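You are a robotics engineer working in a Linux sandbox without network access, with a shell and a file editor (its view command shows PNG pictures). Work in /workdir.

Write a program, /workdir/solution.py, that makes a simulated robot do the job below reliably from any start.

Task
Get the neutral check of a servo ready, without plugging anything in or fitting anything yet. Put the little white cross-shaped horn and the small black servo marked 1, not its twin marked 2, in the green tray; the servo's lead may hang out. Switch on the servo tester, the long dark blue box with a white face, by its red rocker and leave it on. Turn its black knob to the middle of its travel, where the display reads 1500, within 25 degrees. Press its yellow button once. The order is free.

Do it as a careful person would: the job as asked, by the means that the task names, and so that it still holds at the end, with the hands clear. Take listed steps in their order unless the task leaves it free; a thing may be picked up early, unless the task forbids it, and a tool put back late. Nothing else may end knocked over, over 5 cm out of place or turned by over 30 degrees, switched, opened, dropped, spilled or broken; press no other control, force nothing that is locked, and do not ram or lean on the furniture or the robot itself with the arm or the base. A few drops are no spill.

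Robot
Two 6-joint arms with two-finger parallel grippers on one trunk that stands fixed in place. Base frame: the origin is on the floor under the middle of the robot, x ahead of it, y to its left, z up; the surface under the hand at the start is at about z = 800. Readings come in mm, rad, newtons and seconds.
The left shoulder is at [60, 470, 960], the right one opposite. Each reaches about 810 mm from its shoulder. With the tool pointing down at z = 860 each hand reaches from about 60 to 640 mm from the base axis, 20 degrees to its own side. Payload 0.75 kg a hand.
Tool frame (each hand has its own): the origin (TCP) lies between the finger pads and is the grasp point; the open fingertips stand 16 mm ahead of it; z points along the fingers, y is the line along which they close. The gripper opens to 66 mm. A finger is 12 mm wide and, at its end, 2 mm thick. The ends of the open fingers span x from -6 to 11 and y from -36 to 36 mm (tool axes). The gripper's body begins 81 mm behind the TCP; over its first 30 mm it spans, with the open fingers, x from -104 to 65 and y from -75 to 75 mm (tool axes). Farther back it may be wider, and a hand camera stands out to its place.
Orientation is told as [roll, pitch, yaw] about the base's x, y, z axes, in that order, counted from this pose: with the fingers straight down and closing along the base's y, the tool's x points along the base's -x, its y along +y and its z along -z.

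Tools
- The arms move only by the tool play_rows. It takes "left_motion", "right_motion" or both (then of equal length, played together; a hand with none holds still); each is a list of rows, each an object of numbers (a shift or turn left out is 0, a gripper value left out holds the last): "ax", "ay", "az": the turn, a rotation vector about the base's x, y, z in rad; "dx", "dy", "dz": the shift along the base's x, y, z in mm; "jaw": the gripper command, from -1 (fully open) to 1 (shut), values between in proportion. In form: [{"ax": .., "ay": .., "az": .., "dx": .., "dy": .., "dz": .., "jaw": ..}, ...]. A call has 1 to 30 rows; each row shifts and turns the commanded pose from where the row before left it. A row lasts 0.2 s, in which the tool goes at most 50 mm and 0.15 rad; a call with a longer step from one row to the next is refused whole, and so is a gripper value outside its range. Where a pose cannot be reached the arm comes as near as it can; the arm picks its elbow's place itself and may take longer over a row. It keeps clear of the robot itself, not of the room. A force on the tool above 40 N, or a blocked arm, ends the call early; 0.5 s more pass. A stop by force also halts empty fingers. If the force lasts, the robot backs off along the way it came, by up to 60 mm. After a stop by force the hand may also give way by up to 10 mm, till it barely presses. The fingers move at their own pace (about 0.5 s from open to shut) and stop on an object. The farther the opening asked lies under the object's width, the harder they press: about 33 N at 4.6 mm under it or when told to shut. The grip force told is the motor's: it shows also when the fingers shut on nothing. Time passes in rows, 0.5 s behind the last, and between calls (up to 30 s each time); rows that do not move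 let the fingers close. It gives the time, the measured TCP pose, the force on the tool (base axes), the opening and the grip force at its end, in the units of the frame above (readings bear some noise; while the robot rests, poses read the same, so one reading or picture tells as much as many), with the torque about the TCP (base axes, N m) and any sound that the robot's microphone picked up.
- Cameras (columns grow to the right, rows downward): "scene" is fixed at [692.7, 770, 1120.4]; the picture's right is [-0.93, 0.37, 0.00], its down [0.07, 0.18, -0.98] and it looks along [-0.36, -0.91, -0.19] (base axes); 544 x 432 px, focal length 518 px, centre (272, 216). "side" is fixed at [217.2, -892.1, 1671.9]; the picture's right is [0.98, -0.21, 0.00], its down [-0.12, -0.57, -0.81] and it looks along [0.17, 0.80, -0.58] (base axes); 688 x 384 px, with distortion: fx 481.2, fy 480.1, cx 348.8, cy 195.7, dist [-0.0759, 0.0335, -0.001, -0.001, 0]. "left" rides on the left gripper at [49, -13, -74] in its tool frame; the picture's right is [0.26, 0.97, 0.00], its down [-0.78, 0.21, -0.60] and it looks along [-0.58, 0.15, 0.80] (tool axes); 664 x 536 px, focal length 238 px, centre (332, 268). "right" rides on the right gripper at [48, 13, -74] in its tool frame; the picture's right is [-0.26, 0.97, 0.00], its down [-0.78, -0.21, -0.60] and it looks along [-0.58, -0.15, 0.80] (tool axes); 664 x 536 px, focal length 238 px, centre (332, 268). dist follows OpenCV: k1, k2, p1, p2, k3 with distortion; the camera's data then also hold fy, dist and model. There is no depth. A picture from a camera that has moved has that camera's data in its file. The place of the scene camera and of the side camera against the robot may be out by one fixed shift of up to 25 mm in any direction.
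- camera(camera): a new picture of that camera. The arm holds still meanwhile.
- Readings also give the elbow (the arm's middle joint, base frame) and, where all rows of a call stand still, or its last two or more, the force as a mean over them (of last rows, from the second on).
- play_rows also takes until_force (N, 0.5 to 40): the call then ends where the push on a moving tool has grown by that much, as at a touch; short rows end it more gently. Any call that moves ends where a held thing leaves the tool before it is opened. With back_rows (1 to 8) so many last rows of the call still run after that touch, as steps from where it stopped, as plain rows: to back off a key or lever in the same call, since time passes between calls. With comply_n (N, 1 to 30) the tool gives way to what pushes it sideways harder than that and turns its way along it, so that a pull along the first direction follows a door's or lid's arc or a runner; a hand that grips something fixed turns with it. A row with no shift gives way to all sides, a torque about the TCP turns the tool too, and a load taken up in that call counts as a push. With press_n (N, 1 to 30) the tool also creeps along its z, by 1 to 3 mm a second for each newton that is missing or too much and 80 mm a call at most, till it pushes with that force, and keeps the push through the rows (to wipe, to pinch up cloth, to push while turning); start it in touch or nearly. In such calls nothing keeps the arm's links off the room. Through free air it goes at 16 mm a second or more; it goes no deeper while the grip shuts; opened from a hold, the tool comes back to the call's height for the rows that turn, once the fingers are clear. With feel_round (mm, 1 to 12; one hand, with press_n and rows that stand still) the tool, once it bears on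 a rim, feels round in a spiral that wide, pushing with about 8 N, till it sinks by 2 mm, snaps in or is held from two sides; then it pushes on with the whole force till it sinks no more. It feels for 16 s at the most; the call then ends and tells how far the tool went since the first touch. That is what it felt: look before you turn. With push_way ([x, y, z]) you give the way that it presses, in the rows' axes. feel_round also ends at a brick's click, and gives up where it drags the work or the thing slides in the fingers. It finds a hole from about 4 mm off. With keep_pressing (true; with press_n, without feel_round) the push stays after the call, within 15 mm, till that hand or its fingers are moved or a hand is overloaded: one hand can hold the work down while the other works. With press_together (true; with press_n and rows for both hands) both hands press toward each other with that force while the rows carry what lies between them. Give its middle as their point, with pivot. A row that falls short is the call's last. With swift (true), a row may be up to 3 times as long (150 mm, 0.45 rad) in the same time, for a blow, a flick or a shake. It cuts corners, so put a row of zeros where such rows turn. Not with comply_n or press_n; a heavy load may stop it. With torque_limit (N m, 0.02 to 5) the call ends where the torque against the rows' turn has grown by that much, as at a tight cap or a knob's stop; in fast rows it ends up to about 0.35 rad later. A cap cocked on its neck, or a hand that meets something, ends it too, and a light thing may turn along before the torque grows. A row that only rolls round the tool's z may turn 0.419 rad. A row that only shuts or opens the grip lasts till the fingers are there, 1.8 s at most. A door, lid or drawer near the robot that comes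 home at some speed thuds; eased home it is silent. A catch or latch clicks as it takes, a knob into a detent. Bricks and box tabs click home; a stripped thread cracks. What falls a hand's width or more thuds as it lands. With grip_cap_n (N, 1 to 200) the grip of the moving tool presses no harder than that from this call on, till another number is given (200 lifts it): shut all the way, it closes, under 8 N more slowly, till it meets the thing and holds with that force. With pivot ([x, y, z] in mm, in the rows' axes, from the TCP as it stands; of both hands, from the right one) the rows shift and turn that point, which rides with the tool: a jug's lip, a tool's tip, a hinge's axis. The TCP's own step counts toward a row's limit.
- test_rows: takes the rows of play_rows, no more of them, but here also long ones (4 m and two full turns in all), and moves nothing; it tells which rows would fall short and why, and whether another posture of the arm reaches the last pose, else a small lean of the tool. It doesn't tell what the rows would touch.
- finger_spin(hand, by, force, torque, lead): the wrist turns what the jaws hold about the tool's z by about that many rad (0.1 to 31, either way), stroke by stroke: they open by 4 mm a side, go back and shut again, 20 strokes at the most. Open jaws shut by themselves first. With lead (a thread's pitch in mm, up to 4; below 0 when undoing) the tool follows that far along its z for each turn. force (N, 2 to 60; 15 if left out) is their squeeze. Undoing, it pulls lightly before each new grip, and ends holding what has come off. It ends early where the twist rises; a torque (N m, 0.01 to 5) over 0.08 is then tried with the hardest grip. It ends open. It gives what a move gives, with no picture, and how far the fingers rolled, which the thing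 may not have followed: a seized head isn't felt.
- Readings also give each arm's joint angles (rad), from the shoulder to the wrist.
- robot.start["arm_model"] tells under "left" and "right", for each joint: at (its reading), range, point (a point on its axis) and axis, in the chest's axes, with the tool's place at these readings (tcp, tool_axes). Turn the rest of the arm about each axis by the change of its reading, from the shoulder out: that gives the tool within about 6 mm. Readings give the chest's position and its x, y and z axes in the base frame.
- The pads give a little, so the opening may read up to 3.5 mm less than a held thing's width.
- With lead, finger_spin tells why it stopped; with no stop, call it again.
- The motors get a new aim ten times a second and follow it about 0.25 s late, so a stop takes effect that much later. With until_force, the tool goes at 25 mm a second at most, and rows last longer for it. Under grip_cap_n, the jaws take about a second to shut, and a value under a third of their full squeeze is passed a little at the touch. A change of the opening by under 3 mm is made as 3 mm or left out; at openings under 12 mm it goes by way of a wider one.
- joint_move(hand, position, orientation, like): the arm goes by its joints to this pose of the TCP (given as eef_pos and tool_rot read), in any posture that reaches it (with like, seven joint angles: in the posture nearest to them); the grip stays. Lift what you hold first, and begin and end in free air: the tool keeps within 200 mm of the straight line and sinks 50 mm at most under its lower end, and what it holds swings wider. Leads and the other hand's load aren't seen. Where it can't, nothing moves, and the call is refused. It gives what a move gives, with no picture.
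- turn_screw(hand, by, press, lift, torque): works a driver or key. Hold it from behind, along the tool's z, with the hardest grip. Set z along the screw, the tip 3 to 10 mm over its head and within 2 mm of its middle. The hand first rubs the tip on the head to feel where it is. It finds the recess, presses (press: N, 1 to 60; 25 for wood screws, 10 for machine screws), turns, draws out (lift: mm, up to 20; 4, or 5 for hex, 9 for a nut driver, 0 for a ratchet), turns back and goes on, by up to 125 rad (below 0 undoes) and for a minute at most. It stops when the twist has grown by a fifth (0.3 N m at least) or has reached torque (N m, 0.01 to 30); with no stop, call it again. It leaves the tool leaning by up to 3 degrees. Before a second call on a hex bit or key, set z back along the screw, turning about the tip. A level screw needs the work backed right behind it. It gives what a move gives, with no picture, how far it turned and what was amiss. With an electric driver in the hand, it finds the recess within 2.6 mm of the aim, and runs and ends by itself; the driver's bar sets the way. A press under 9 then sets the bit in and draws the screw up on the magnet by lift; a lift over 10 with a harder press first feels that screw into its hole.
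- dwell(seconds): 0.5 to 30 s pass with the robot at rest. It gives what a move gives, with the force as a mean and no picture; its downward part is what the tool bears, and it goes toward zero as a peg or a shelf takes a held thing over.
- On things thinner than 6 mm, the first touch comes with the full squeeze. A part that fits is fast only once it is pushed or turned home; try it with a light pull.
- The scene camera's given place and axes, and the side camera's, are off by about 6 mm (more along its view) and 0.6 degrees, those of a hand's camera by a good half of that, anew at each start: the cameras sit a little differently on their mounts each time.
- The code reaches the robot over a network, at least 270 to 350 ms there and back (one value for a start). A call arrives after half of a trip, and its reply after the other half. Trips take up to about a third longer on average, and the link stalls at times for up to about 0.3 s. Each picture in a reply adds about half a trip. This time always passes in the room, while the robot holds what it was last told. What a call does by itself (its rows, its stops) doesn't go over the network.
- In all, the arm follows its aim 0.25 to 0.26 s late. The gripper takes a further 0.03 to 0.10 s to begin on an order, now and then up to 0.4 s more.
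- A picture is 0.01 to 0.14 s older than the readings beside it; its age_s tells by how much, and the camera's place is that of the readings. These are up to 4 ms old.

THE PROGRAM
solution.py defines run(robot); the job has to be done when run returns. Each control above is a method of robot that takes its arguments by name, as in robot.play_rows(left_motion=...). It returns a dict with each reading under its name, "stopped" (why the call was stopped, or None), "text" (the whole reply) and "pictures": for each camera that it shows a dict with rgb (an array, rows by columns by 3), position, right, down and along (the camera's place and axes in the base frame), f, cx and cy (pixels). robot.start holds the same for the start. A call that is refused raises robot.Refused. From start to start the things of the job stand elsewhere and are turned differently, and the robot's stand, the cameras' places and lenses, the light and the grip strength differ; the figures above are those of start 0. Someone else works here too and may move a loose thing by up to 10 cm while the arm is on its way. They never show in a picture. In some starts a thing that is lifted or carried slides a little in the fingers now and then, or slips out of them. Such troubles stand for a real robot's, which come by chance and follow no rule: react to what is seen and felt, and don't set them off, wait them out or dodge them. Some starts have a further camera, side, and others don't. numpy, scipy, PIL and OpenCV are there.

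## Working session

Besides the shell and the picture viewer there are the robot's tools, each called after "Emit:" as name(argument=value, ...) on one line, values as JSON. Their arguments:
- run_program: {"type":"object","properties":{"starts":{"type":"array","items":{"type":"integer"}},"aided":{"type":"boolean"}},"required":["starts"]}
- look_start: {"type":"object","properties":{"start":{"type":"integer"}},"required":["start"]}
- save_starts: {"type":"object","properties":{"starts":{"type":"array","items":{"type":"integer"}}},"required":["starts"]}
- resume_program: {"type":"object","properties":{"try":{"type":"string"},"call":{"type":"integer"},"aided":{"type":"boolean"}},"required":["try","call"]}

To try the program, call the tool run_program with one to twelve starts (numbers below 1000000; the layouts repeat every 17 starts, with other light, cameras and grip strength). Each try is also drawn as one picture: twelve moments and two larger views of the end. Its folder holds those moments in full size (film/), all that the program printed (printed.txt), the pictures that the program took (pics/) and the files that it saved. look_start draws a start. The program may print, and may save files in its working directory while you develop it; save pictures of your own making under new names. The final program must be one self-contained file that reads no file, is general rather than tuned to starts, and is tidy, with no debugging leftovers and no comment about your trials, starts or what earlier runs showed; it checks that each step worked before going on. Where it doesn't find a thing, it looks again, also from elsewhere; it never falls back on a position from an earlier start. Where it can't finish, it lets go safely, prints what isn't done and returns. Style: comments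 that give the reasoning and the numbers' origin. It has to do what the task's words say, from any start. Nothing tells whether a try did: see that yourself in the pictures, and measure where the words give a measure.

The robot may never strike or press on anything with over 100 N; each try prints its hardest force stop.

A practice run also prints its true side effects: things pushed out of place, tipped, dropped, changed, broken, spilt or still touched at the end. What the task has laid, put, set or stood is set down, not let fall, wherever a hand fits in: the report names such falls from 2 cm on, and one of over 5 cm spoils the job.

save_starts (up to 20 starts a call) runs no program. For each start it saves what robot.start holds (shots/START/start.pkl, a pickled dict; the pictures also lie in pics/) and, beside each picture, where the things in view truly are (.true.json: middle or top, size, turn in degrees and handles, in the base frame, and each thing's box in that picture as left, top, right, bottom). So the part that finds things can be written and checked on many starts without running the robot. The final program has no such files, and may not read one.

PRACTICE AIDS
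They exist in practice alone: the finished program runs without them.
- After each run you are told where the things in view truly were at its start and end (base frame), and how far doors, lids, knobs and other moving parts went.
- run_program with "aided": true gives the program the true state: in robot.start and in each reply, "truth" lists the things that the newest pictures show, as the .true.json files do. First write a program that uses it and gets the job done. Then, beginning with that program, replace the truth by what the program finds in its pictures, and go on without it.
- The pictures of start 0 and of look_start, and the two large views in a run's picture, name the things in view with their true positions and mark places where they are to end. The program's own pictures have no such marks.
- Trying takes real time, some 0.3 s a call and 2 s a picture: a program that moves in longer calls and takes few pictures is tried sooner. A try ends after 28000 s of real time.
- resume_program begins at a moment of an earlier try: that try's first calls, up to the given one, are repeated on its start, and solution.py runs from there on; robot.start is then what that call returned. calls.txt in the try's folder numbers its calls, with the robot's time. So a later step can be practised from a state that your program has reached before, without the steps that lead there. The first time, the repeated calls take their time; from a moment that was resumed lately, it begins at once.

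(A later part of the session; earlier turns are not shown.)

Emit:
run_program(starts=[77,78,79,80,81,82,83,84,85,86])

```text
start 77: the program ran to its end; ended at 377 s after 208 calls; force stops 2, the hardest at 40 N; side effects: none; picture: runs/013_start77/film.png
truly, at the start (base frame, mm): cross servo horn middle [396.0, 291.0, 802.0], turned 90.0 degrees; passed parts tray top [304.0, 130.0, 803.0], turned -61.0 degrees; number one micro servo middle [637.0, -150.0, 806.0], turned -40.0 degrees; passed parts tray middle [304.0, 130.0, 811.0], turned -61.0 degrees; tester power switch middle [684.0, 239.0, 830.0], turned to -0.0 degrees (shut 0.0, open 24.0); pulse knob middle [687.0, 95.0, 833.0], turned to 67.5 degrees (shut 0.0, open 270.0); centre button middle [666.0, 205.0, 830.0], slid to -0.0 (shut 0.0, open 2.0); power bank middle [511.0, -113.0, 807.0], turned -84.0 degrees; brass standoff middle [497.0, 133.0, 802.0], turned -50.0 degrees; small nylon gear middle [350.0, 450.0, 804.0], turned -90.0 degrees; motor wire middle [571.0, -111.0, 803.0]; big speed controller middle [585.0, -71.0, 805.0], turned -63.0 degrees; cable tie middle [516.0, -235.0, 802.0], turned 91.0 degrees; motor wire middle [577.0, -109.0, 804.0]; battery pack middle [535.0, 350.0, 829.0], turned -80.0 degrees; number two micro servo middle [585.0, -152.0, 806.0], turned -39.0 degrees
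truly, at the end (base frame, mm): cross servo horn middle [264.0, 161.0, 806.0], turned 125.0 degrees; passed parts tray top [304.0, 130.0, 803.0], turned -61.0 degrees; number one micro servo middle [308.0, 137.0, 810.0], turned -23.0 degrees; passed parts tray middle [304.0, 130.0, 811.0], turned -61.0 degrees; tester power switch middle [684.0, 239.0, 830.0], turned to 24.0 degrees (shut 0.0, open 24.0); pulse knob middle [687.0, 95.0, 833.0], turned to 132.3 degrees (shut 0.0, open 270.0); centre button middle [666.0, 205.0, 830.0], slid to -0.0 (shut 0.0, open 2.0); small nylon gear middle [350.0, 450.0, 804.0], turned -90.0 degrees; splitter board middle [515.0, -375.0, 804.0], turned -102.0 degrees; battery pack middle [508.0, 408.0, 807.0], turned -104.0 degrees; battery pack middle [535.0, 350.0, 829.0], turned -80.0 degrees; cable tie middle [516.0, -235.0, 802.0], turned 91.0 degrees; battery pack middle [544.0, 490.0, 807.0], turned -81.0 degrees; number one servo plug middle [333.0, 140.0, 807.0], turned 85.0 degrees; splitter board middle [590.0, -450.0, 804.0], turned -82.0 degrees; servo lead middle [314.0, 91.0, 815.0]
truly, parts that move: tester power switch turns from 0 (shut) to 24 (open) degrees: -0 at the start, -0 to 24 on the way, 24 at the end; pulse knob turns from 0 (shut) to 270 (open) degrees: 67.5 at the start, 67.5 to 132.3 on the way, 132.3 at the end; centre button slides from 0 (shut) to 2 (open) mm: -0 at the start, -0 to 2 on the way, -0 at the end; sweep button slides from 0 (shut) to 2 (open) mm: -0 at the start, -0 to -0 on the way, -0 at the end; store button slides from 0 (shut) to 2 (open) mm: -0 at the start, -0 to -0 on the way, -0 at the end; charge button slides from 0 (shut) to 2 (open) mm: -0 at the start, -0 to -0 on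 the way, -0 at the end; big controller power switch slides from 0 (shut) to 3 (open) mm: 0 at the start, 0 to 0 on the way, 0 at the end; parts scale tare button slides from 0 (shut) to 2 (open) mm: -0 at the start, -0 to -0 on the way, -0 at the end
The neutral check is ready.

start 78: the program ran to its end; ended at 416 s after 222 calls; force stops 3, the hardest at 40 N; side effects: none; picture: runs/013_start78/film.png
truly, at the start (base frame, mm): cross servo horn middle [355.0, 317.0, 802.0], turned -111.0 degrees; passed parts tray top [370.0, -15.0, 803.0], turned -72.0 degrees; number one micro servo middle [637.0, -150.0, 806.0], turned -40.0 degrees; passed parts tray middle [370.0, -15.0, 811.0], turned -72.0 degrees; tester power switch middle [684.0, 239.0, 830.0], turned to -0.0 degrees (shut 0.0, open 24.0); pulse knob middle [687.0, 95.0, 833.0], turned to 67.5 degrees (shut 0.0, open 270.0); centre button middle [666.0, 205.0, 830.0], slid to -0.0 (shut 0.0, open 2.0); battery pack middle [535.0, 350.0, 829.0], turned -80.0 degrees; brass standoff middle [497.0, 133.0, 802.0], turned -50.0 degrees; servo holder middle [535.0, 210.0, 808.0], turned -90.0 degrees; small nylon gear middle [350.0, 450.0, 804.0], turned -90.0 degrees; power bank middle [511.0, -113.0, 807.0], turned -85.0 degrees; battery pack middle [508.0, 408.0, 807.0], turned -104.0 degrees; motor wire middle [571.0, -111.0, 803.0]; cable tie middle [516.0, -235.0, 802.0], turned 91.0 degrees; motor wire middle [577.0, -109.0, 804.0]
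truly, at the end (base frame, mm): cross servo horn middle [339.0, 20.0, 806.0], turned -57.0 degrees; passed parts tray top [370.0, -15.0, 803.0], turned -72.0 degrees; number one micro servo middle [382.0, -11.0, 812.0], turned -35.0 degrees; passed parts tray middle [370.0, -15.0, 811.0], turned -72.0 degrees; tester power switch middle [684.0, 239.0, 830.0], turned to 23.9 degrees (shut 0.0, open 24.0); pulse knob middle [687.0, 95.0, 833.0], turned to 133.2 degrees (shut 0.0, open 270.0); centre button middle [666.0, 205.0, 830.0], slid to -0.0 (shut 0.0, open 2.0); small nylon gear middle [350.0, 450.0, 804.0], turned -90.0 degrees; splitter board middle [515.0, -375.0, 804.0], turned -102.0 degrees; battery pack middle [508.0, 408.0, 807.0], turned -104.0 degrees; battery pack middle [535.0, 350.0, 829.0], turned -80.0 degrees; parts scale tare button middle [504.0, 570.0, 819.0], slid to -0.0 (shut 0.0, open 2.0); battery pack middle [544.0, 489.0, 807.0], turned -81.0 degrees; cable tie middle [516.0, -235.0, 802.0], turned 91.0 degrees; splitter board middle [590.0, -450.0, 804.0], turned -82.0 degrees; servo holder middle [535.0, 210.0, 808.0], turned -90.0 degrees
truly, parts that move: tester power switch turns from 0 (shut) to 24 (open) degrees: -0 at the start, -0 to 24 on the way, 23.9 at the end; pulse knob turns from 0 (shut) to 270 (open) degrees: 67.5 at the start, 67.5 to 133.2 on the way, 133.2 at the end; centre button slides from 0 (shut) to 2 (open) mm: -0 at the start, -0 to 2 on the way, -0 at the end; sweep button slides from 0 (shut) to 2 (open) mm: -0 at the start, -0 to -0 on the way, -0 at the end; store button slides from 0 (shut) to 2 (open) mm: -0 at the start, -0 to -0 on the way, -0 at the end; charge button slides from 0 (shut) to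 2 (open) mm: -0 at the start, -0 to -0 on the way, -0 at the end; big controller power switch slides from 0 (shut) to 3 (open) mm: 0 at the start, 0 to 0 on the way, 0 at the end; parts scale tare button slides from 0 (shut) to 2 (open) mm: -0 at the start, -0 to -0 on the way, -0 at the end
The neutral check is ready.

start 79: the program ran to its end; ended at 489 s after 269 calls; force stops 3, the hardest at 40 N; side effects: none; picture: runs/013_start79/film.png
truly, at the start (base frame, mm): cross servo horn middle [406.0, 276.0, 802.0], turned -150.0 degrees; passed parts tray top [363.0, -27.0, 803.0], turned 19.0 degrees; number one micro servo middle [637.0, -150.0, 806.0], turned -40.0 degrees; passed parts tray middle [363.0, -27.0, 811.0], turned 19.0 degrees; tester power switch middle [684.0, 239.0, 830.0], turned to -0.0 degrees (shut 0.0, open 24.0); pulse knob middle [687.0, 95.0, 833.0], turned to 67.5 degrees (shut 0.0, open 270.0); centre button middle [666.0, 205.0, 830.0], slid to -0.0 (shut 0.0, open 2.0); brass standoff middle [497.0, 133.0, 802.0], turned -50.0 degrees; servo holder middle [535.0, 210.0, 808.0], turned -90.0 degrees; battery pack middle [535.0, 350.0, 829.0], turned -80.0 degrees; small nylon gear middle [350.0, 450.0, 804.0], turned -90.0 degrees; power bank middle [511.0, -113.0, 807.0], turned -85.0 degrees; battery pack middle [508.0, 408.0, 807.0], turned -104.0 degrees; cable tie middle [516.0, -235.0, 802.0], turned 91.0 degrees; motor wire middle [571.0, -111.0, 803.0]; motor wire middle [577.0, -109.0, 804.0]
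truly, at the end (base frame, mm): cross servo horn middle [318.0, -24.0, 806.0], turned 84.0 degrees; passed parts tray top [366.0, -28.0, 803.0], turned 19.0 degrees; number one micro servo middle [394.0, -11.0, 811.0], turned -35.0 degrees; passed parts tray middle [366.0, -28.0, 811.0], turned 19.0 degrees; tester power switch middle [684.0, 239.0, 830.0], turned to 24.0 degrees (shut 0.0, open 24.0); pulse knob middle [687.0, 95.0, 833.0], turned to 132.3 degrees (shut 0.0, open 270.0); centre button middle [666.0, 205.0, 830.0], slid to -0.0 (shut 0.0, open 2.0); small nylon gear middle [350.0, 450.0, 804.0], turned -90.0 degrees; battery pack middle [508.0, 408.0, 807.0], turned -104.0 degrees; splitter board middle [515.0, -375.0, 804.0], turned -102.0 degrees; battery pack middle [535.0, 350.0, 829.0], turned -80.0 degrees; battery pack middle [544.0, 489.0, 807.0], turned -81.0 degrees; cable tie middle [516.0, -235.0, 802.0], turned 91.0 degrees; splitter board middle [590.0, -450.0, 804.0], turned -82.0 degrees; servo holder middle [535.0, 210.0, 808.0], turned -90.0 degrees; servo lead middle [567.0, -213.0, 803.0]
truly, parts that move: tester power switch turns from 0 (shut) to 24 (open) degrees: -0 at the start, -0 to 24 on the way, 24 at the end; pulse knob turns from 0 (shut) to 270 (open) degrees: 67.5 at the start, 67.5 to 132.3 on the way, 132.3 at the end; centre button slides from 0 (shut) to 2 (open) mm: -0 at the start, -0 to 2 on the way, -0 at the end; sweep button slides from 0 (shut) to 2 (open) mm: -0 at the start, -0 to -0 on the way, -0 at the end; store button slides from 0 (shut) to 2 (open) mm: -0 at the start, -0 to -0 on the way, -0 at the end; charge button slides from 0 (shut) to 2 (open) mm: -0 at the start, -0 to -0 on the way,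 -0 at the end; big controller power switch slides from 0 (shut) to 3 (open) mm: 0 at the start, 0 to 0 on the way, 0 at the end; parts scale tare button slides from 0 (shut) to 2 (open) mm: -0 at the start, -0 to -0 on the way, -0 at the end
The neutral check is ready.

start 80: the program ran to its end; ended at 372 s after 205 calls; force stops 0; side effects: none; picture: runs/013_start80/film.png
truly, at the start (base frame, mm): cross servo horn middle [298.0, 275.0, 802.0], turned 31.0 degrees; passed parts tray top [298.0, 23.0, 803.0], turned 136.0 degrees; number one micro servo middle [637.0, -150.0, 806.0], turned -40.0 degrees; passed parts tray middle [298.0, 23.0, 811.0], turned 136.0 degrees; tester power switch middle [684.0, 239.0, 830.0], turned to -0.0 degrees (shut 0.0, open 24.0); pulse knob middle [687.0, 95.0, 833.0], turned to 67.5 degrees (shut 0.0, open 270.0); centre button middle [666.0, 205.0, 830.0], slid to -0.0 (shut 0.0, open 2.0); power bank middle [511.0, -113.0, 807.0], turned -85.0 degrees; brass standoff middle [497.0, 133.0, 802.0], turned -50.0 degrees; motor wire middle [571.0, -111.0, 803.0]; cable tie middle [516.0, -235.0, 802.0], turned 91.0 degrees; big speed controller middle [585.0, -71.0, 805.0], turned -63.0 degrees; motor wire middle [577.0, -109.0, 804.0]; servo holder middle [535.0, 210.0, 808.0], turned -90.0 degrees; small nylon gear middle [350.0, 450.0, 804.0], turned -90.0 degrees; battery pack middle [535.0, 350.0, 829.0], turned -80.0 degrees
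truly, at the end (base frame, mm): cross servo horn middle [279.0, 68.0, 806.0], turned -61.0 degrees; passed parts tray top [297.0, 21.0, 803.0], turned 137.0 degrees; number one micro servo middle [304.0, 21.0, 811.0], turned -23.0 degrees; passed parts tray middle [297.0, 21.0, 811.0], turned 137.0 degrees; tester power switch middle [684.0, 239.0, 830.0], turned to 23.8 degrees (shut 0.0, open 24.0); pulse knob middle [687.0, 95.0, 833.0], turned to 134.7 degrees (shut 0.0, open 270.0); centre button middle [666.0, 205.0, 830.0], slid to -0.0 (shut 0.0, open 2.0); small nylon gear middle [350.0, 450.0, 804.0], turned -90.0 degrees; splitter board middle [515.0, -375.0, 804.0], turned -102.0 degrees; battery pack middle [508.0, 408.0, 807.0], turned -104.0 degrees; battery pack middle [535.0, 350.0, 829.0], turned -80.0 degrees; cable tie middle [516.0, -235.0, 802.0], turned 91.0 degrees; parts scale tare button middle [504.0, 570.0, 819.0], slid to -0.0 (shut 0.0, open 2.0); battery pack middle [544.0, 489.0, 807.0], turned -81.0 degrees; splitter board middle [590.0, -450.0, 804.0], turned -82.0 degrees; servo holder middle [535.0, 210.0, 808.0], turned -90.0 degrees
truly, parts that move: tester power switch turns from 0 (shut) to 24 (open) degrees: -0 at the start, -0 to 24 on the way, 23.8 at the end; pulse knob turns from 0 (shut) to 270 (open) degrees: 67.5 at the start, 67.5 to 134.7 on the way, 134.7 at the end; centre button slides from 0 (shut) to 2 (open) mm: -0 at the start, -0 to 2 on the way, -0 at the end; sweep button slides from 0 (shut) to 2 (open) mm: -0 at the start, -0 to -0 on the way, -0 at the end; store button slides from 0 (shut) to 2 (open) mm: -0 at the start, -0 to -0 on the way, -0 at the end; charge button slides from 0 (shut) to 2 (open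) mm: -0 at the start, -0 to -0 on the way, -0 at the end; big controller power switch slides from 0 (shut) to 3 (open) mm: 0 at the start, 0 to 0 on the way, 0 at the end; parts scale tare button slides from 0 (shut) to 2 (open) mm: -0 at the start, -0 to -0 on the way, -0 at the end
The neutral check is ready.

start 81: the program ran to its end; ended at 490 s after 265 calls; force stops 0; side effects: none; picture: runs/013_start81/film.png
truly, at the start (base frame, mm): cross servo horn middle [264.0, 217.0, 802.0], turned 163.0 degrees; passed parts tray top [281.0, 91.0, 803.0], turned -48.0 degrees; number one micro servo middle [637.0, -150.0, 806.0], turned -40.0 degrees; passed parts tray middle [281.0, 91.0, 811.0], turned -48.0 degrees; tester power switch middle [684.0, 239.0, 830.0], turned to -0.0 degrees (shut 0.0, open 24.0); pulse knob middle [687.0, 95.0, 833.0], turned to 67.5 degrees (shut 0.0, open 270.0); centre button middle [666.0, 205.0, 830.0], slid to -0.0 (shut 0.0, open 2.0); power bank middle [511.0, -113.0, 807.0], turned -85.0 degrees; brass standoff middle [497.0, 133.0, 802.0], turned -50.0 degrees; motor wire middle [571.0, -111.0, 803.0]; big speed controller middle [585.0, -71.0, 805.0], turned -63.0 degrees; motor wire middle [577.0, -109.0, 804.0]; cable tie middle [516.0, -235.0, 802.0], turned 91.0 degrees; number two micro servo middle [585.0, -152.0, 806.0], turned -39.0 degrees; servo holder middle [535.0, 210.0, 808.0], turned -90.0 degrees; servo lead middle [567.0, -213.0, 803.0]
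truly, at the end (base frame, mm): cross servo horn middle [270.0, 139.0, 806.0], turned 110.0 degrees; passed parts tray top [282.0, 91.0, 803.0], turned -47.0 degrees; number one micro servo middle [643.0, -153.0, 808.0], turned -38.0 degrees; passed parts tray middle [282.0, 91.0, 811.0], turned -47.0 degrees; tester power switch middle [684.0, 239.0, 830.0], turned to 24.0 degrees (shut 0.0, open 24.0); pulse knob middle [687.0, 95.0, 833.0], turned to 137.4 degrees (shut 0.0, open 270.0); centre button middle [666.0, 205.0, 830.0], slid to -0.0 (shut 0.0, open 2.0); battery pack middle [508.0, 408.0, 807.0], turned -104.0 degrees; splitter board middle [515.0, -375.0, 804.0], turned -102.0 degrees; battery pack middle [535.0, 350.0, 829.0], turned -80.0 degrees; parts scale tare button middle [504.0, 570.0, 819.0], slid to -0.0 (shut 0.0, open 2.0); cable tie middle [516.0, -235.0, 802.0], turned 91.0 degrees; battery pack middle [544.0, 489.0, 807.0], turned -81.0 degrees; splitter board middle [590.0, -450.0, 804.0], turned -82.0 degrees; servo holder middle [535.0, 210.0, 808.0], turned -90.0 degrees; servo lead middle [567.0, -213.0, 803.0]
truly, parts that move: tester power switch turns from 0 (shut) to 24 (open) degrees: -0 at the start, -0 to 24 on the way, 24 at the end; pulse knob turns from 0 (shut) to 270 (open) degrees: 67.5 at the start, 67.5 to 137.4 on the way, 137.4 at the end; centre button slides from 0 (shut) to 2 (open) mm: -0 at the start, -0 to 2 on the way, -0 at the end; sweep button slides from 0 (shut) to 2 (open) mm: -0 at the start, -0 to -0 on the way, -0 at the end; store button slides from 0 (shut) to 2 (open) mm: -0 at the start, -0 to -0 on the way, -0 at the end; charge button slides from 0 (shut) to 2 (open) mm: -0 at the start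, -0 to -0 on the way, -0 at the end; big controller power switch slides from 0 (shut) to 3 (open) mm: 0 at the start, 0 to 0 on the way, 0 at the end; parts scale tare button slides from 0 (shut) to 2 (open) mm: -0 at the start, -0 to -0 on the way, -0 at the end
Not done: putting servo 1 in the tray: the tray is no longer where it was seen

start 82: the program ran to its end; ended at 388 s after 214 calls; force stops 3, the hardest at 40 N; side effects: none; picture: runs/013_start82/film.png
truly, at the start (base frame, mm): cross servo horn middle [285.0, 216.0, 802.0], turned 144.0 degrees; passed parts tray top [323.0, 68.0, 803.0], turned -30.0 degrees; number one micro servo middle [637.0, -150.0, 806.0], turned -40.0 degrees; passed parts tray middle [323.0, 68.0, 811.0], turned -30.0 degrees; tester power switch middle [684.0, 239.0, 830.0], turned to -0.0 degrees (shut 0.0, open 24.0); pulse knob middle [687.0, 95.0, 833.0], turned to 67.5 degrees (shut 0.0, open 270.0); centre button middle [666.0, 205.0, 830.0], slid to -0.0 (shut 0.0, open 2.0); battery pack middle [535.0, 350.0, 829.0], turned -80.0 degrees; battery pack middle [508.0, 408.0, 807.0], turned -104.0 degrees; small nylon gear middle [350.0, 450.0, 804.0], turned -90.0 degrees; servo holder middle [535.0, 210.0, 808.0], turned -90.0 degrees; store button middle [634.0, 407.0, 828.0], slid to -0.0 (shut 0.0, open 2.0); battery pack middle [544.0, 489.0, 807.0], turned -81.0 degrees; charge button middle [634.0, 439.0, 828.0], slid to -0.0 (shut 0.0, open 2.0); brass standoff middle [497.0, 133.0, 802.0], turned -50.0 degrees; power bank middle [511.0, -113.0, 807.0], turned -85.0 degrees
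truly, at the end (base frame, mm): cross servo horn middle [296.0, 109.0, 806.0], turned 125.0 degrees; passed parts tray top [325.0, 70.0, 803.0], turned -30.0 degrees; number one micro servo middle [334.0, 75.0, 810.0], turned -24.0 degrees; passed parts tray middle [325.0, 70.0, 811.0], turned -30.0 degrees; tester power switch middle [684.0, 239.0, 830.0], turned to 24.0 degrees (shut 0.0, open 24.0); pulse knob middle [687.0, 95.0, 833.0], turned to 134.5 degrees (shut 0.0, open 270.0); centre button middle [666.0, 205.0, 830.0], slid to -0.0 (shut 0.0, open 2.0); small nylon gear middle [350.0, 450.0, 804.0], turned -90.0 degrees; battery pack middle [508.0, 408.0, 807.0], turned -104.0 degrees; splitter board middle [515.0, -375.0, 804.0], turned -102.0 degrees; battery pack middle [535.0, 350.0, 829.0], turned -80.0 degrees; parts scale tare button middle [504.0, 570.0, 819.0], slid to -0.0 (shut 0.0, open 2.0); battery pack middle [544.0, 489.0, 807.0], turned -81.0 degrees; cable tie middle [516.0, -235.0, 802.0], turned 91.0 degrees; splitter board middle [590.0, -450.0, 804.0], turned -82.0 degrees; servo holder middle [535.0, 210.0, 808.0], turned -90.0 degrees
truly, parts that move: tester power switch turns from 0 (shut) to 24 (open) degrees: -0 at the start, -0 to 24 on the way, 24 at the end; pulse knob turns from 0 (shut) to 270 (open) degrees: 67.5 at the start, 67.5 to 134.5 on the way, 134.5 at the end; centre button slides from 0 (shut) to 2 (open) mm: -0 at the start, -0 to 2 on the way, -0 at the end; store button slides from 0 (shut) to 2 (open) mm: -0 at the start, -0 to -0 on the way, -0 at the end; charge button slides from 0 (shut) to 2 (open) mm: -0 at the start, -0 to -0 on the way, -0 at the end; sweep button slides from 0 (shut) to 2 (open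) mm: -0 at the start, -0 to -0 on the way, -0 at the end; big controller power switch slides from 0 (shut) to 3 (open) mm: 0 at the start, 0 to 0 on the way, 0 at the end; parts scale tare button slides from 0 (shut) to 2 (open) mm: -0 at the start, -0 to -0 on the way, -0 at the end
The neutral check is ready.

start 83: the program ran to its end; ended at 384 s after 212 calls; force stops 3, the hardest at 40 N; side effects: none; picture: runs/013_start83/film.png
truly, at the start (base frame, mm): cross servo horn middle [415.0, 64.0, 802.0], turned -104.0 degrees; passed parts tray top [302.0, 25.0, 803.0], turned -129.0 degrees; number one micro servo middle [637.0, -150.0, 806.0], turned -40.0 degrees; passed parts tray middle [302.0, 25.0, 811.0], turned -129.0 degrees; tester power switch middle [684.0, 239.0, 830.0], turned to -0.0 degrees (shut 0.0, open 24.0); pulse knob middle [687.0, 95.0, 833.0], turned to 67.5 degrees (shut 0.0, open 270.0); centre button middle [666.0, 205.0, 830.0], slid to -0.0 (shut 0.0, open 2.0); brass standoff middle [497.0, 133.0, 802.0], turned -50.0 degrees; power bank middle [511.0, -113.0, 807.0], turned -84.0 degrees; servo holder middle [535.0, 210.0, 808.0], turned -90.0 degrees; battery pack middle [535.0, 350.0, 829.0], turned -80.0 degrees; cable tie middle [516.0, -235.0, 802.0], turned 91.0 degrees; small nylon gear middle [350.0, 450.0, 804.0], turned -90.0 degrees; motor wire middle [571.0, -111.0, 803.0]; motor wire middle [577.0, -109.0, 804.0]; big speed controller middle [585.0, -71.0, 805.0], turned -63.0 degrees
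truly, at the end (base frame, mm): cross servo horn middle [316.0, 71.0, 806.0], turned -56.0 degrees; passed parts tray top [302.0, 24.0, 803.0], turned -129.0 degrees; number one micro servo middle [293.0, 26.0, 810.0], turned -24.0 degrees; passed parts tray middle [302.0, 24.0, 811.0], turned -129.0 degrees; tester power switch middle [684.0, 239.0, 830.0], turned to 24.0 degrees (shut 0.0, open 24.0); pulse knob middle [687.0, 95.0, 833.0], turned to 134.4 degrees (shut 0.0, open 270.0); centre button middle [666.0, 205.0, 830.0], slid to -0.0 (shut 0.0, open 2.0); small nylon gear middle [350.0, 450.0, 804.0], turned -90.0 degrees; splitter board middle [515.0, -375.0, 804.0], turned -102.0 degrees; battery pack middle [508.0, 408.0, 807.0], turned -104.0 degrees; battery pack middle [535.0, 350.0, 829.0], turned -80.0 degrees; cable tie middle [516.0, -235.0, 802.0], turned 91.0 degrees; parts scale tare button middle [504.0, 570.0, 819.0], slid to -0.0 (shut 0.0, open 2.0); battery pack middle [544.0, 490.0, 807.0], turned -81.0 degrees; splitter board middle [590.0, -450.0, 804.0], turned -82.0 degrees; servo holder middle [535.0, 210.0, 808.0], turned -90.0 degrees
truly, parts that move: tester power switch turns from 0 (shut) to 24 (open) degrees: -0 at the start, -0 to 24 on the way, 24 at the end; pulse knob turns from 0 (shut) to 270 (open) degrees: 67.5 at the start, 67.5 to 134.4 on the way, 134.4 at the end; centre button slides from 0 (shut) to 2 (open) mm: -0 at the start, -0 to 2 on the way, -0 at the end; sweep button slides from 0 (shut) to 2 (open) mm: -0 at the start, -0 to -0 on the way, -0 at the end; store button slides from 0 (shut) to 2 (open) mm: -0 at the start, -0 to -0 on the way, -0 at the end; charge button slides from 0 (shut) to 2 (open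) mm: -0 at the start, -0 to -0 on the way, -0 at the end; big controller power switch slides from 0 (shut) to 3 (open) mm: 0 at the start, 0 to 0 on the way, 0 at the end; parts scale tare button slides from 0 (shut) to 2 (open) mm: -0 at the start, -0 to -0 on the way, -0 at the end
The neutral check is ready.

start 84: the program ran to its end; ended at 374 s after 202 calls; force stops 0; side effects: none; picture: runs/013_start84/film.png
truly, at the start (base frame, mm): cross servo horn middle [300.0, 238.0, 802.0], turned 154.0 degrees; passed parts tray top [374.0, 64.0, 803.0], turned 133.0 degrees; number one micro servo middle [637.0, -150.0, 806.0], turned -40.0 degrees; passed parts tray middle [374.0, 64.0, 811.0], turned 133.0 degrees; tester power switch middle [684.0, 239.0, 830.0], turned to -0.0 degrees (shut 0.0, open 24.0); pulse knob middle [687.0, 95.0, 833.0], turned to 67.5 degrees (shut 0.0, open 270.0); centre button middle [666.0, 205.0, 830.0], slid to -0.0 (shut 0.0, open 2.0); power bank middle [511.0, -113.0, 807.0], turned -85.0 degrees; brass standoff middle [497.0, 133.0, 802.0], turned -50.0 degrees; servo holder middle [535.0, 210.0, 808.0], turned -90.0 degrees; motor wire middle [571.0, -111.0, 803.0]; big speed controller middle [585.0, -71.0, 805.0], turned -63.0 degrees; motor wire middle [577.0, -109.0, 804.0]; cable tie middle [516.0, -235.0, 802.0], turned 91.0 degrees; battery pack middle [535.0, 350.0, 829.0], turned -80.0 degrees; small nylon gear middle [350.0, 450.0, 804.0], turned -90.0 degrees
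truly, at the end (base frame, mm): cross servo horn middle [360.0, 109.0, 806.0], turned 129.0 degrees; passed parts tray top [377.0, 62.0, 803.0], turned 133.0 degrees; number one micro servo middle [387.0, 61.0, 811.0], turned -33.0 degrees; passed parts tray middle [377.0, 62.0, 811.0], turned 133.0 degrees; tester power switch middle [684.0, 239.0, 830.0], turned to 24.0 degrees (shut 0.0, open 24.0); pulse knob middle [687.0, 95.0, 833.0], turned to 134.2 degrees (shut 0.0, open 270.0); centre button middle [666.0, 205.0, 830.0], slid to -0.0 (shut 0.0, open 2.0); small nylon gear middle [350.0, 450.0, 804.0], turned -90.0 degrees; splitter board middle [515.0, -375.0, 804.0], turned -102.0 degrees; battery pack middle [508.0, 408.0, 807.0], turned -104.0 degrees; battery pack middle [535.0, 350.0, 829.0], turned -80.0 degrees; cable tie middle [516.0, -235.0, 802.0], turned 91.0 degrees; battery pack middle [544.0, 489.0, 807.0], turned -81.0 degrees; splitter board middle [590.0, -450.0, 804.0], turned -82.0 degrees; servo holder middle [535.0, 210.0, 808.0], turned -90.0 degrees; servo lead middle [567.0, -213.0, 803.0]
truly, parts that move: tester power switch turns from 0 (shut) to 24 (open) degrees: -0 at the start, -0 to 24 on the way, 24 at the end; pulse knob turns from 0 (shut) to 270 (open) degrees: 67.5 at the start, 67.5 to 134.2 on the way, 134.2 at the end; centre button slides from 0 (shut) to 2 (open) mm: -0 at the start, -0 to 2 on the way, -0 at the end; sweep button slides from 0 (shut) to 2 (open) mm: -0 at the start, -0 to -0 on the way, -0 at the end; store button slides from 0 (shut) to 2 (open) mm: -0 at the start, -0 to -0 on the way, -0 at the end; big controller power switch slides from 0 (shut) to 3 (open) mm: 0 at the start, 0 to 0 on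 the way, 0 at the end; number two servo shaft turns from -90 (shut) to 90 (open) degrees: 20 at the start, 20 to 20 on the way, 20 at the end
The neutral check is ready.

start 85: the program ran to its end; ended at 497 s after 272 calls; force stops 0; side effects: none; picture: runs/013_start85/film.png
truly, at the start (base frame, mm): cross servo horn middle [388.0, 211.0, 802.0], turned 4.0 degrees; passed parts tray top [345.0, -86.0, 803.0], turned -140.0 degrees; number one micro servo middle [637.0, -150.0, 806.0], turned -40.0 degrees; passed parts tray middle [345.0, -86.0, 811.0], turned -140.0 degrees; tester power switch middle [684.0, 239.0, 830.0], turned to -0.0 degrees (shut 0.0, open 24.0); pulse knob middle [687.0, 95.0, 833.0], turned to 67.5 degrees (shut 0.0, open 270.0); centre button middle [666.0, 205.0, 830.0], slid to -0.0 (shut 0.0, open 2.0); power bank middle [511.0, -113.0, 807.0], turned -85.0 degrees; cable tie middle [516.0, -235.0, 802.0], turned 91.0 degrees; brass standoff middle [497.0, 133.0, 802.0], turned -50.0 degrees; motor wire middle [571.0, -111.0, 803.0]; motor wire middle [577.0, -109.0, 804.0]; big speed controller middle [585.0, -71.0, 805.0], turned -63.0 degrees; number two micro servo middle [585.0, -152.0, 806.0], turned -39.0 degrees; servo lead middle [567.0, -213.0, 803.0]; servo holder middle [535.0, 210.0, 808.0], turned -90.0 degrees
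truly, at the end (base frame, mm): cross servo horn middle [376.0, -47.0, 806.0], turned -72.0 degrees; passed parts tray top [346.0, -87.0, 803.0], turned -140.0 degrees; number one micro servo middle [375.0, -42.0, 814.0], turned -42.0 degrees; passed parts tray middle [346.0, -87.0, 811.0], turned -140.0 degrees; tester power switch middle [684.0, 239.0, 830.0], turned to 24.0 degrees (shut 0.0, open 24.0); pulse knob middle [687.0, 95.0, 833.0], turned to 133.3 degrees (shut 0.0, open 270.0); centre button middle [666.0, 205.0, 830.0], slid to -0.0 (shut 0.0, open 2.0); small nylon gear middle [350.0, 450.0, 804.0], turned -90.0 degrees; battery pack middle [508.0, 408.0, 807.0], turned -104.0 degrees; splitter board middle [515.0, -375.0, 804.0], turned -102.0 degrees; battery pack middle [535.0, 350.0, 829.0], turned -80.0 degrees; battery pack middle [544.0, 489.0, 807.0], turned -81.0 degrees; cable tie middle [516.0, -235.0, 802.0], turned 91.0 degrees; splitter board middle [590.0, -450.0, 804.0], turned -82.0 degrees; servo holder middle [535.0, 210.0, 808.0], turned -90.0 degrees; servo lead middle [364.0, -84.0, 809.0]
truly, parts that move: tester power switch turns from 0 (shut) to 24 (open) degrees: -0 at the start, -0 to 24 on the way, 24 at the end; pulse knob turns from 0 (shut) to 270 (open) degrees: 67.5 at the start, 67.5 to 133.3 on the way, 133.3 at the end; centre button slides from 0 (shut) to 2 (open) mm: -0 at the start, -0 to 2 on the way, -0 at the end; sweep button slides from 0 (shut) to 2 (open) mm: -0 at the start, -0 to -0 on the way, -0 at the end; store button slides from 0 (shut) to 2 (open) mm: -0 at the start, -0 to -0 on the way, -0 at the end; charge button slides from 0 (shut) to 2 (open) mm: -0 at the start, -0 to -0 on the way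, -0 at the end; big controller power switch slides from 0 (shut) to 3 (open) mm: 0 at the start, 0 to 0 on the way, 0 at the end; number two servo shaft turns from -90 (shut) to 90 (open) degrees: 20 at the start, 20 to 20 on the way, 20 at the end
The neutral check is ready.

start 86: the program ran to its end; ended at 371 s after 206 calls; force stops 0; side effects: none; picture: runs/013_start86/film.png
truly, at the start (base frame, mm): cross servo horn middle [353.0, 277.0, 802.0], turned -42.0 degrees; passed parts tray top [284.0, -12.0, 803.0], turned 94.0 degrees; number one micro servo middle [637.0, -150.0, 806.0], turned -40.0 degrees; passed parts tray middle [284.0, -12.0, 811.0], turned 94.0 degrees; tester power switch middle [684.0, 239.0, 830.0], turned to -0.0 degrees (shut 0.0, open 24.0); pulse knob middle [687.0, 95.0, 833.0], turned to 67.5 degrees (shut 0.0, open 270.0); centre button middle [666.0, 205.0, 830.0], slid to -0.0 (shut 0.0, open 2.0); power bank middle [511.0, -113.0, 807.0], turned -85.0 degrees; battery pack middle [535.0, 350.0, 829.0], turned -80.0 degrees; servo holder middle [535.0, 210.0, 808.0], turned -90.0 degrees; brass standoff middle [497.0, 133.0, 802.0], turned -50.0 degrees; small nylon gear middle [350.0, 450.0, 804.0], turned -90.0 degrees; battery pack middle [508.0, 408.0, 807.0], turned -104.0 degrees; cable tie middle [516.0, -235.0, 802.0], turned 91.0 degrees; motor wire middle [571.0, -111.0, 803.0]; motor wire middle [577.0, -109.0, 804.0]
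truly, at the end (base frame, mm): cross servo horn middle [261.0, 30.0, 806.0], turned -70.0 degrees; passed parts tray top [285.0, -12.0, 803.0], turned 94.0 degrees; number one micro servo middle [292.0, -11.0, 812.0], turned -33.0 degrees; passed parts tray middle [285.0, -12.0, 811.0], turned 94.0 degrees; tester power switch middle [684.0, 239.0, 830.0], turned to 24.0 degrees (shut 0.0, open 24.0); pulse knob middle [687.0, 95.0, 833.0], turned to 133.9 degrees (shut 0.0, open 270.0); centre button middle [666.0, 205.0, 830.0], slid to -0.0 (shut 0.0, open 2.0); small nylon gear middle [350.0, 450.0, 804.0], turned -90.0 degrees; battery pack middle [508.0, 408.0, 807.0], turned -104.0 degrees; splitter board middle [515.0, -375.0, 804.0], turned -102.0 degrees; battery pack middle [535.0, 350.0, 829.0], turned -80.0 degrees; parts scale tare button middle [504.0, 570.0, 819.0], slid to -0.0 (shut 0.0, open 2.0); battery pack middle [544.0, 489.0, 807.0], turned -81.0 degrees; cable tie middle [516.0, -235.0, 802.0], turned 91.0 degrees; splitter board middle [590.0, -450.0, 804.0], turned -82.0 degrees; servo holder middle [535.0, 210.0, 808.0], turned -90.0 degrees
truly, parts that move: tester power switch turns from 0 (shut) to 24 (open) degrees: -0 at the start, -0 to 24 on the way, 24 at the end; pulse knob turns from 0 (shut) to 270 (open) degrees: 67.5 at the start, 67.5 to 133.9 on the way, 133.9 at the end; centre button slides from 0 (shut) to 2 (open) mm: -0 at the start, -0 to 2 on the way, -0 at the end; sweep button slides from 0 (shut) to 2 (open) mm: -0 at the start, -0 to -0 on the way, -0 at the end; store button slides from 0 (shut) to 2 (open) mm: -0 at the start, -0 to -0 on the way, -0 at the end; big controller power switch slides from 0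 (shut) to 3 (open) mm: 0 at the start, 0 to 0 on the way, 0 at the end; parts scale tare button slides from 0 (shut) to 2 (open) mm: -0 at the start, -0 to -0 on the way, -0 at the end; charge button slides from 0 (shut) to 2 (open) mm: -0 at the start, -0 to -0 on the way, -0 at the end
The neutral check is ready.
```

```bash
cd /workdir && cat > dev/brief.sh <<'E'
# one line per start: brief.sh RUN [regex]
for d in /workdir/runs/$1_start*; do echo -n "${d##*start}: "; grep -E "${2:-STOPPED|SOUND|display|FAILED|rest|gap}" $d/notes.txt | sed -E 's/STOPPED [0-9]+ stopped in row [0-9]+ \((.)[a-z]+ hand\): the force on the tool passed.*/STOP\1/; s/SOUND [0-9]+ heard: //; s/^\[[0-9]+\] display /d/; s/(rest [-0-9.]+).*/\1/' | cut -c1-150 | tr '\n' ' '; echo; done
E
sh dev/brief.sh 013; for s in 79 81 85; do echo == $s; grep -v -E 'display|click' runs/013_start$s/notes.txt | awk -F'[][]' '$2>135' | cut -c1-130; done
```

```text
77: ddark [23] click d1000 d1000 [42] STOPl d1290 [68] STOPl d1480 d1480 [89] click dcentred [124] gap 15.8 [134] rest 1.8 [174] gap 31.5 [190] rest 1.7 
78: ddark [24] STOPl [24] click ddark [37] click d1000 d1000 d1290 [77] STOPl [80] STOPl d1490 d1490 [103] click dcentred [138] gap 16.0 [149] rest 3.6 [190] gap 31.6 [205] rest 4.0 
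79: ddark [23] click d1000 d1000 d1290 [59] STOPl [62] STOPl [66] STOPl d1480 d1480 [89] click dcentred [122] gap 15.8 [133] rest 3.3 [172] gap 31.4 [173] STOPPED 173 stopped in row 7 (right hand): the held thing left the tool; the commanded pose is now the measured one [174] FAILED the right hand was stopped on its way [202] gap 31.4 [204] STOPPED 204 stopped in row 1 (right hand): the held thing left the tool; the commanded pose is now the measured one [205] FAILED the right hand was stopped on its way [237] gap 31.4 [252] rest 3.6 
80: ddark [21] click d1000 d1000 d1320 d1500 d1500 [84] click dcentred [118] gap 16.0 [130] rest 1.8 [172] gap 31.6 [188] rest 3.1 
81: ddark [21] click d1000 d1000 d1270 d1520 d1520 [79] click dcentred [112] gap 16.0 [122] rest 3.6 [161] gap 31.5 [172] FAILED the tray is no longer where it was seen [183] FAILED the tray is no longer where it was seen [193] FAILED the tray is no longer where it was seen [204] FAILED the tray is no longer where it was seen [215] FAILED the tray is no longer where it was seen [226] FAILED the tray is no longer where it was seen [237] FAILED the tray is no longer where it was seen 
82: ddark [21] click d1000 d1000 [41] STOPl [43] STOPl d1140 [62] STOPl d1430 d1500 d1500 [100] click dcentred [130] gap 16.0 [139] rest 6.1 [179] gap 31.5 [196] rest 1.5 
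83: ddark [22] click d1000 d1000 [47] STOPl d1310 [72] STOPl [74] STOPl d1500 d1500 [94] click dcentred [131] gap 15.9 [141] rest 3.3 [180] gap 31.4 [195] rest 3.7 
84: ddark [24] click d1000 d1000 d1290 d1490 d1490 [89] click dcentred [121] gap 16.0 [130] rest 6.1 [168] gap 31.5 [184] rest 1.8 
85: ddark [21] click d1000 d1000 d1290 d1490 d1490 [88] click dcentred [122] gap 16.0 [128] FAILED the tray is no longer where it was seen [142] rest 3.0 [184] gap 27.0 [186] STOPPED 186 stopped in row 1 (right hand): the held thing left the tool; the commanded pose is now the measured one [187] FAILED the right hand was stopped on its way [216] gap 22.4 [219] FAILED the tray is out of reach of the hand that has servo 1 [227] FAILED the tray is out of reach of the hand that has servo 1 [255] rest 10.3 
86: ddark [25] click d1000 d1000 d1320 d1490 d1490 [86] click dcentred [121] gap 16.0 [134] rest 0.8 [174] gap 31.6 [189] rest 5.7 
== 79
[142] tray left [370.5 -24.8 800. ] 17 0.95 [-2.5  0.8 -0.1] [ 1.7 -0.3  4.3]
[152] tray right [364.7 -22.2 800. ] 18 0.96 [-1.9  0.2 -0.3] [ 0.  0. -1.]
[156] locate servo 1 [ 627.7 -139.7  812. ] [ 634.8 -151.5  818.8]
[160] sight servo 1 75 [ 635.3 -152.5  814. ]
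[160]     [ 637.1 -151.6  812. ] -41 twist [-2.2  0.3 -0.7] [ 0.   0.  -4.9] 1.5
[163] sight servo 1 35 [ 636.2 -152.5  812.9]
[163]     [ 636.6 -152.4  812. ] -41 twist [-2.4  0.4 -0.7] [ 0.   0.  -5.3] 1.7
[166] sight servo 1 15 [ 637.9 -151.1  810.4]
[166]     [ 637.  -151.8  812. ] -40 twist [-2.2  0.2 -0.7] [ 0.   0.  -4.6] 2.2
[170] at [0.7 0.  0.7] [4.0, 2.6, 5.2]
[172] gap 31.4
[173] STOPPED 173 stopped in row 7 (right hand): the held thing left the tool; the commanded pose is now the measured one
[174] FAILED the right hand was stopped on its way
[183] tray right [364.4 -24.5 800. ] 17 0.98 [-2.4  0.2 -0.8] [ 0.   0.  -3.1]
[187] locate servo 1 [ 634.8 -151.5  818.8] [ 632.8 -149.3  816.1]
[191] sight servo 1 75 [ 633.2 -149.2  812.9]
[191]     [ 634.  -148.3  812. ] -38 twist [-2.4  0.3 -0.8] [ 0.   0.  -5.3] 0.5
[194] sight servo 1 35 [ 633.4 -148.6  812.1]
[194]     [ 633.3 -148.5  812. ] -38 twist [-2.4  0.5 -0.8] [ 0.   0.  -5.3] 0.6
[197] sight servo 1 15 [ 634.4 -147.   810.1]
[197]     [ 633.2 -147.8  812. ] -38 twist [-2.2  0.6 -0.9] [ 0.   0.  -4.5] 1.3
[200] at [-1.4 -0.2 -0.3] [-23.3, -9.6, 1.7]
[202] gap 31.4
[204] STOPPED 204 stopped in row 1 (right hand): the held thing left the tool; the commanded pose is now the measured one
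[205] FAILED the right hand was stopped on its way
[214] tray right [364.1 -23.6 800. ] 17 0.98 [-2.3  0.4 -0.7] [ 0.   0.  -2.3]
[218] locate servo 1 [ 638.9 -142.6  800. ] [ 632.6 -146.3  816.1]
[221] sight servo 1 75 [ 632.9 -147.   813.5]
[221]     [ 633.9 -146.3  812. ] -40 twist [-2.5  0.4 -0.9] [ 0.   0.  -4.9] 0.6
[224] sight servo 1 35 [ 633.2 -146.2  811.4]
[224]     [ 632.4 -146.3  812. ] -40 twist [-2.5  1.1 -1. ] [ 0.   0.  -4.5] 0.8
[227] sight servo 1 15 [ 635.  -144.6  810.5]
[227]     [ 634.3 -145.2  812. ] -39 twist [-2.1  0.4 -0.9] [ 0.  0. -4.] 1.8
[235] at [-1.2 -0.2 -1.1] [15.9, 7.9, -4.0]
[237] gap 31.4
[245] there [-0.9 -0.9  0. ]
[247] there [1.7 0.1 0. ]
[252] rest 3.6 [34.  9.  3.] 31.4 [4.5, 6.9, -0.4]
[261] tray right [363.7 -23.6 800. ] 17 0.92 [-2.4  0.6 -0.7] [ 0.  0. -2.]
[265] tray right [364.1 -23.3 800. ] 17 0.94 [-2.3  0.5 -0.7] [ 0.   0.  -1.9]
== 81
[140] tray right [284.2  91.8 800. ] 129 0.92 [2.1 1.9 1. ] [0.  0.  2.3]
[145] locate servo 1 [ 651.2 -204.7  812. ] [ 632.8 -150.1  817.2]
[149] sight servo 1 75 [ 628.8 -148.5  809.5]
[149]     [ 626.9 -148.9  812. ] -41 twist [1.  3.1 3. ] [0.  0.  2.1] 1.7
[152] sight servo 1 35 [ 631.1 -148.5  808.9]
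[152]     [ 631.4 -150.   812. ] -43 twist [0.2 1.2 3.2] [0.  0.  3.5] 3.5
[155] sight servo 1 15 [ 634.  -147.4  809.5]
[155]     [ 632.7 -148.5  812. ] -41 twist [0.7 0.5 3.4] [0.  0.  4.4] 5.4
[159] at [0.6 0.4 0.6] [5.2, 3.4, 4.8]
[161] gap 31.5
[170] there [-8.4  3.1  0. ]
[172] there None
[172] FAILED the tray is no longer where it was seen
[179] tray right [303.4 155.5 800. ] 38 0.66 [11.3 -2.5  0.4] [ 0.   0.  -0.7]
[183] there None
[183] FAILED the tray is no longer where it was seen
[189] tray right [278.3 164.1 800. ] 119 0.73 [16.7 -2.9  0.3] [0.  0.  5.5]
[193] there None
[193] FAILED the tray is no longer where it was seen
[200] tray right [262.4 177.2 800. ] 122 0.72 [16.5  3.5  1.8] [0.  0.  9.1]
[204] there None
[204] FAILED the tray is no longer where it was seen
[211] tray right [230.9 172.2 800. ] 122 0.71 [14.3 12.3  3.3] [ 0.   0.  14.5]
[215] there None
[215] FAILED the tray is no longer where it was seen
[222] tray right [261.3 202.6 800. ] 43 0.68 [18.2  8.5  3. ] [ 0.   0.  21.1]
[226] there None
[226] FAILED the tray is no longer where it was seen
[233] tray right [265.2 189.5 800. ] 43 0.65 [16.2  7.5  2.4] [ 0.  0. 21.]
[237] there None
[237] FAILED the tray is no longer where it was seen
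[260] tray right [268.6 110.8 800. ] 129 0.87 [ 8.1 10.2  1.5] [0.  0.  9.6]
== 85
[137] there None
[142] rest 3.0 [45. 20.  3.] 15.6 [-8.7, 14.3, -3.2]
[151] tray left [349.8 -84.5 800. ] 39 0.84 [-0.2 -0.9  0.6] [ 0.5 -1.9  3.1]
[162] tray right [352.4 -99.7 800. ] 40 0.98 [-1.5 -5.5 -1.7] [0.  0.  0.1]
[166] locate servo 1 [ 582.4 -127.2  812. ] [ 638.1 -157.3  818.6]
[170] sight servo 1 75 [ 642.9 -160.8  816.2]
[170]     [ 647.5 -160.9  812. ] -39 twist [-2.  -6.6 -3. ] [ 0.   0.  -5.1] 5.0
[174] sight servo 1 35 [ 643.9 -163.5  814.7]
[174]     [ 644.9 -162.8  812. ] -36 twist [-2.7 -6.2 -3.2] [ 0.   0.  -6.5] 6.2
[177] sight servo 1 15 [ 642.8 -162.2  812.8]
[177]     [ 643.1 -161.2  812. ] -34 twist [-1.8 -5.4 -3.6] [ 0.   0.  -6.8] 7.7
[182] at [-0.6  0.3  0.1] [-16.1, -4.6, 0.7]
[184] gap 27.0
[186] STOPPED 186 stopped in row 1 (right hand): the held thing left the tool; the commanded pose is now the measured one
[187] FAILED the right hand was stopped on its way
[197] tray right [352.2 -99.2 800. ] 40 0.96 [-3.  -6.  -2.3] [ 0.   0.  -0.7]
[201] locate servo 1 [ 645.7 -157.1  800. ] [ 641.7 -159.1  819.7]
[204] sight servo 1 75 [ 648.  -160.1  818.2]
[204]     [ 652.8 -157.1  812. ] -33 twist [-2.7 -7.3 -4. ] [ 0.   0.  -8.5] 8.6
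[207] sight servo 1 35 [ 648.3 -161.   815. ]
[207]     [ 649.1 -159.8  812. ] -31 twist [-3.3 -6.5 -3.9] [  0.   0. -10.] 10.2
[210] sight servo 1 15 [ 644.8 -162.8  814.5]
[210]     [ 645.8 -160.6  812. ] -27 twist [-3.5 -4.9 -4.3] [  0.    0.  -11.1] 14.1
[214] at [0.4 0.5 0.3] [7.2, 1.5, 4.6]
[216] gap 22.4
[219] FAILED the tray is out of reach of the hand that has servo 1
[226] tray right [353.2 -98.8 800. ] 40 0.76 [-3.2 -6.2 -2.4] [ 0.   0.  -1.3]
[227] FAILED the tray is out of reach of the hand that has servo 1
[245] tray right [354.4 -99.1 800. ] 40 0.74 [-3.4 -6.6 -2.6] [ 0.   0.  -1.4]
[249] there [ 9.4 -6.9  0. ]
[251] there None
[255] rest 10.3 [51. 26.  3.] 22.0 [-2.1, -1.1, -0.3]
[257] there [-5.9  6.7  0. ]
[265] tray right [353.3 -97.7 800. ] 40 0.93 [-3.2 -6.2 -2.4] [ 0.   0.  -1.7]
[269] tray right [353.1 -98.4 800. ] 40 0.94 [-3.2 -6.1 -2.3] [ 0.   0.  -1.6]
```

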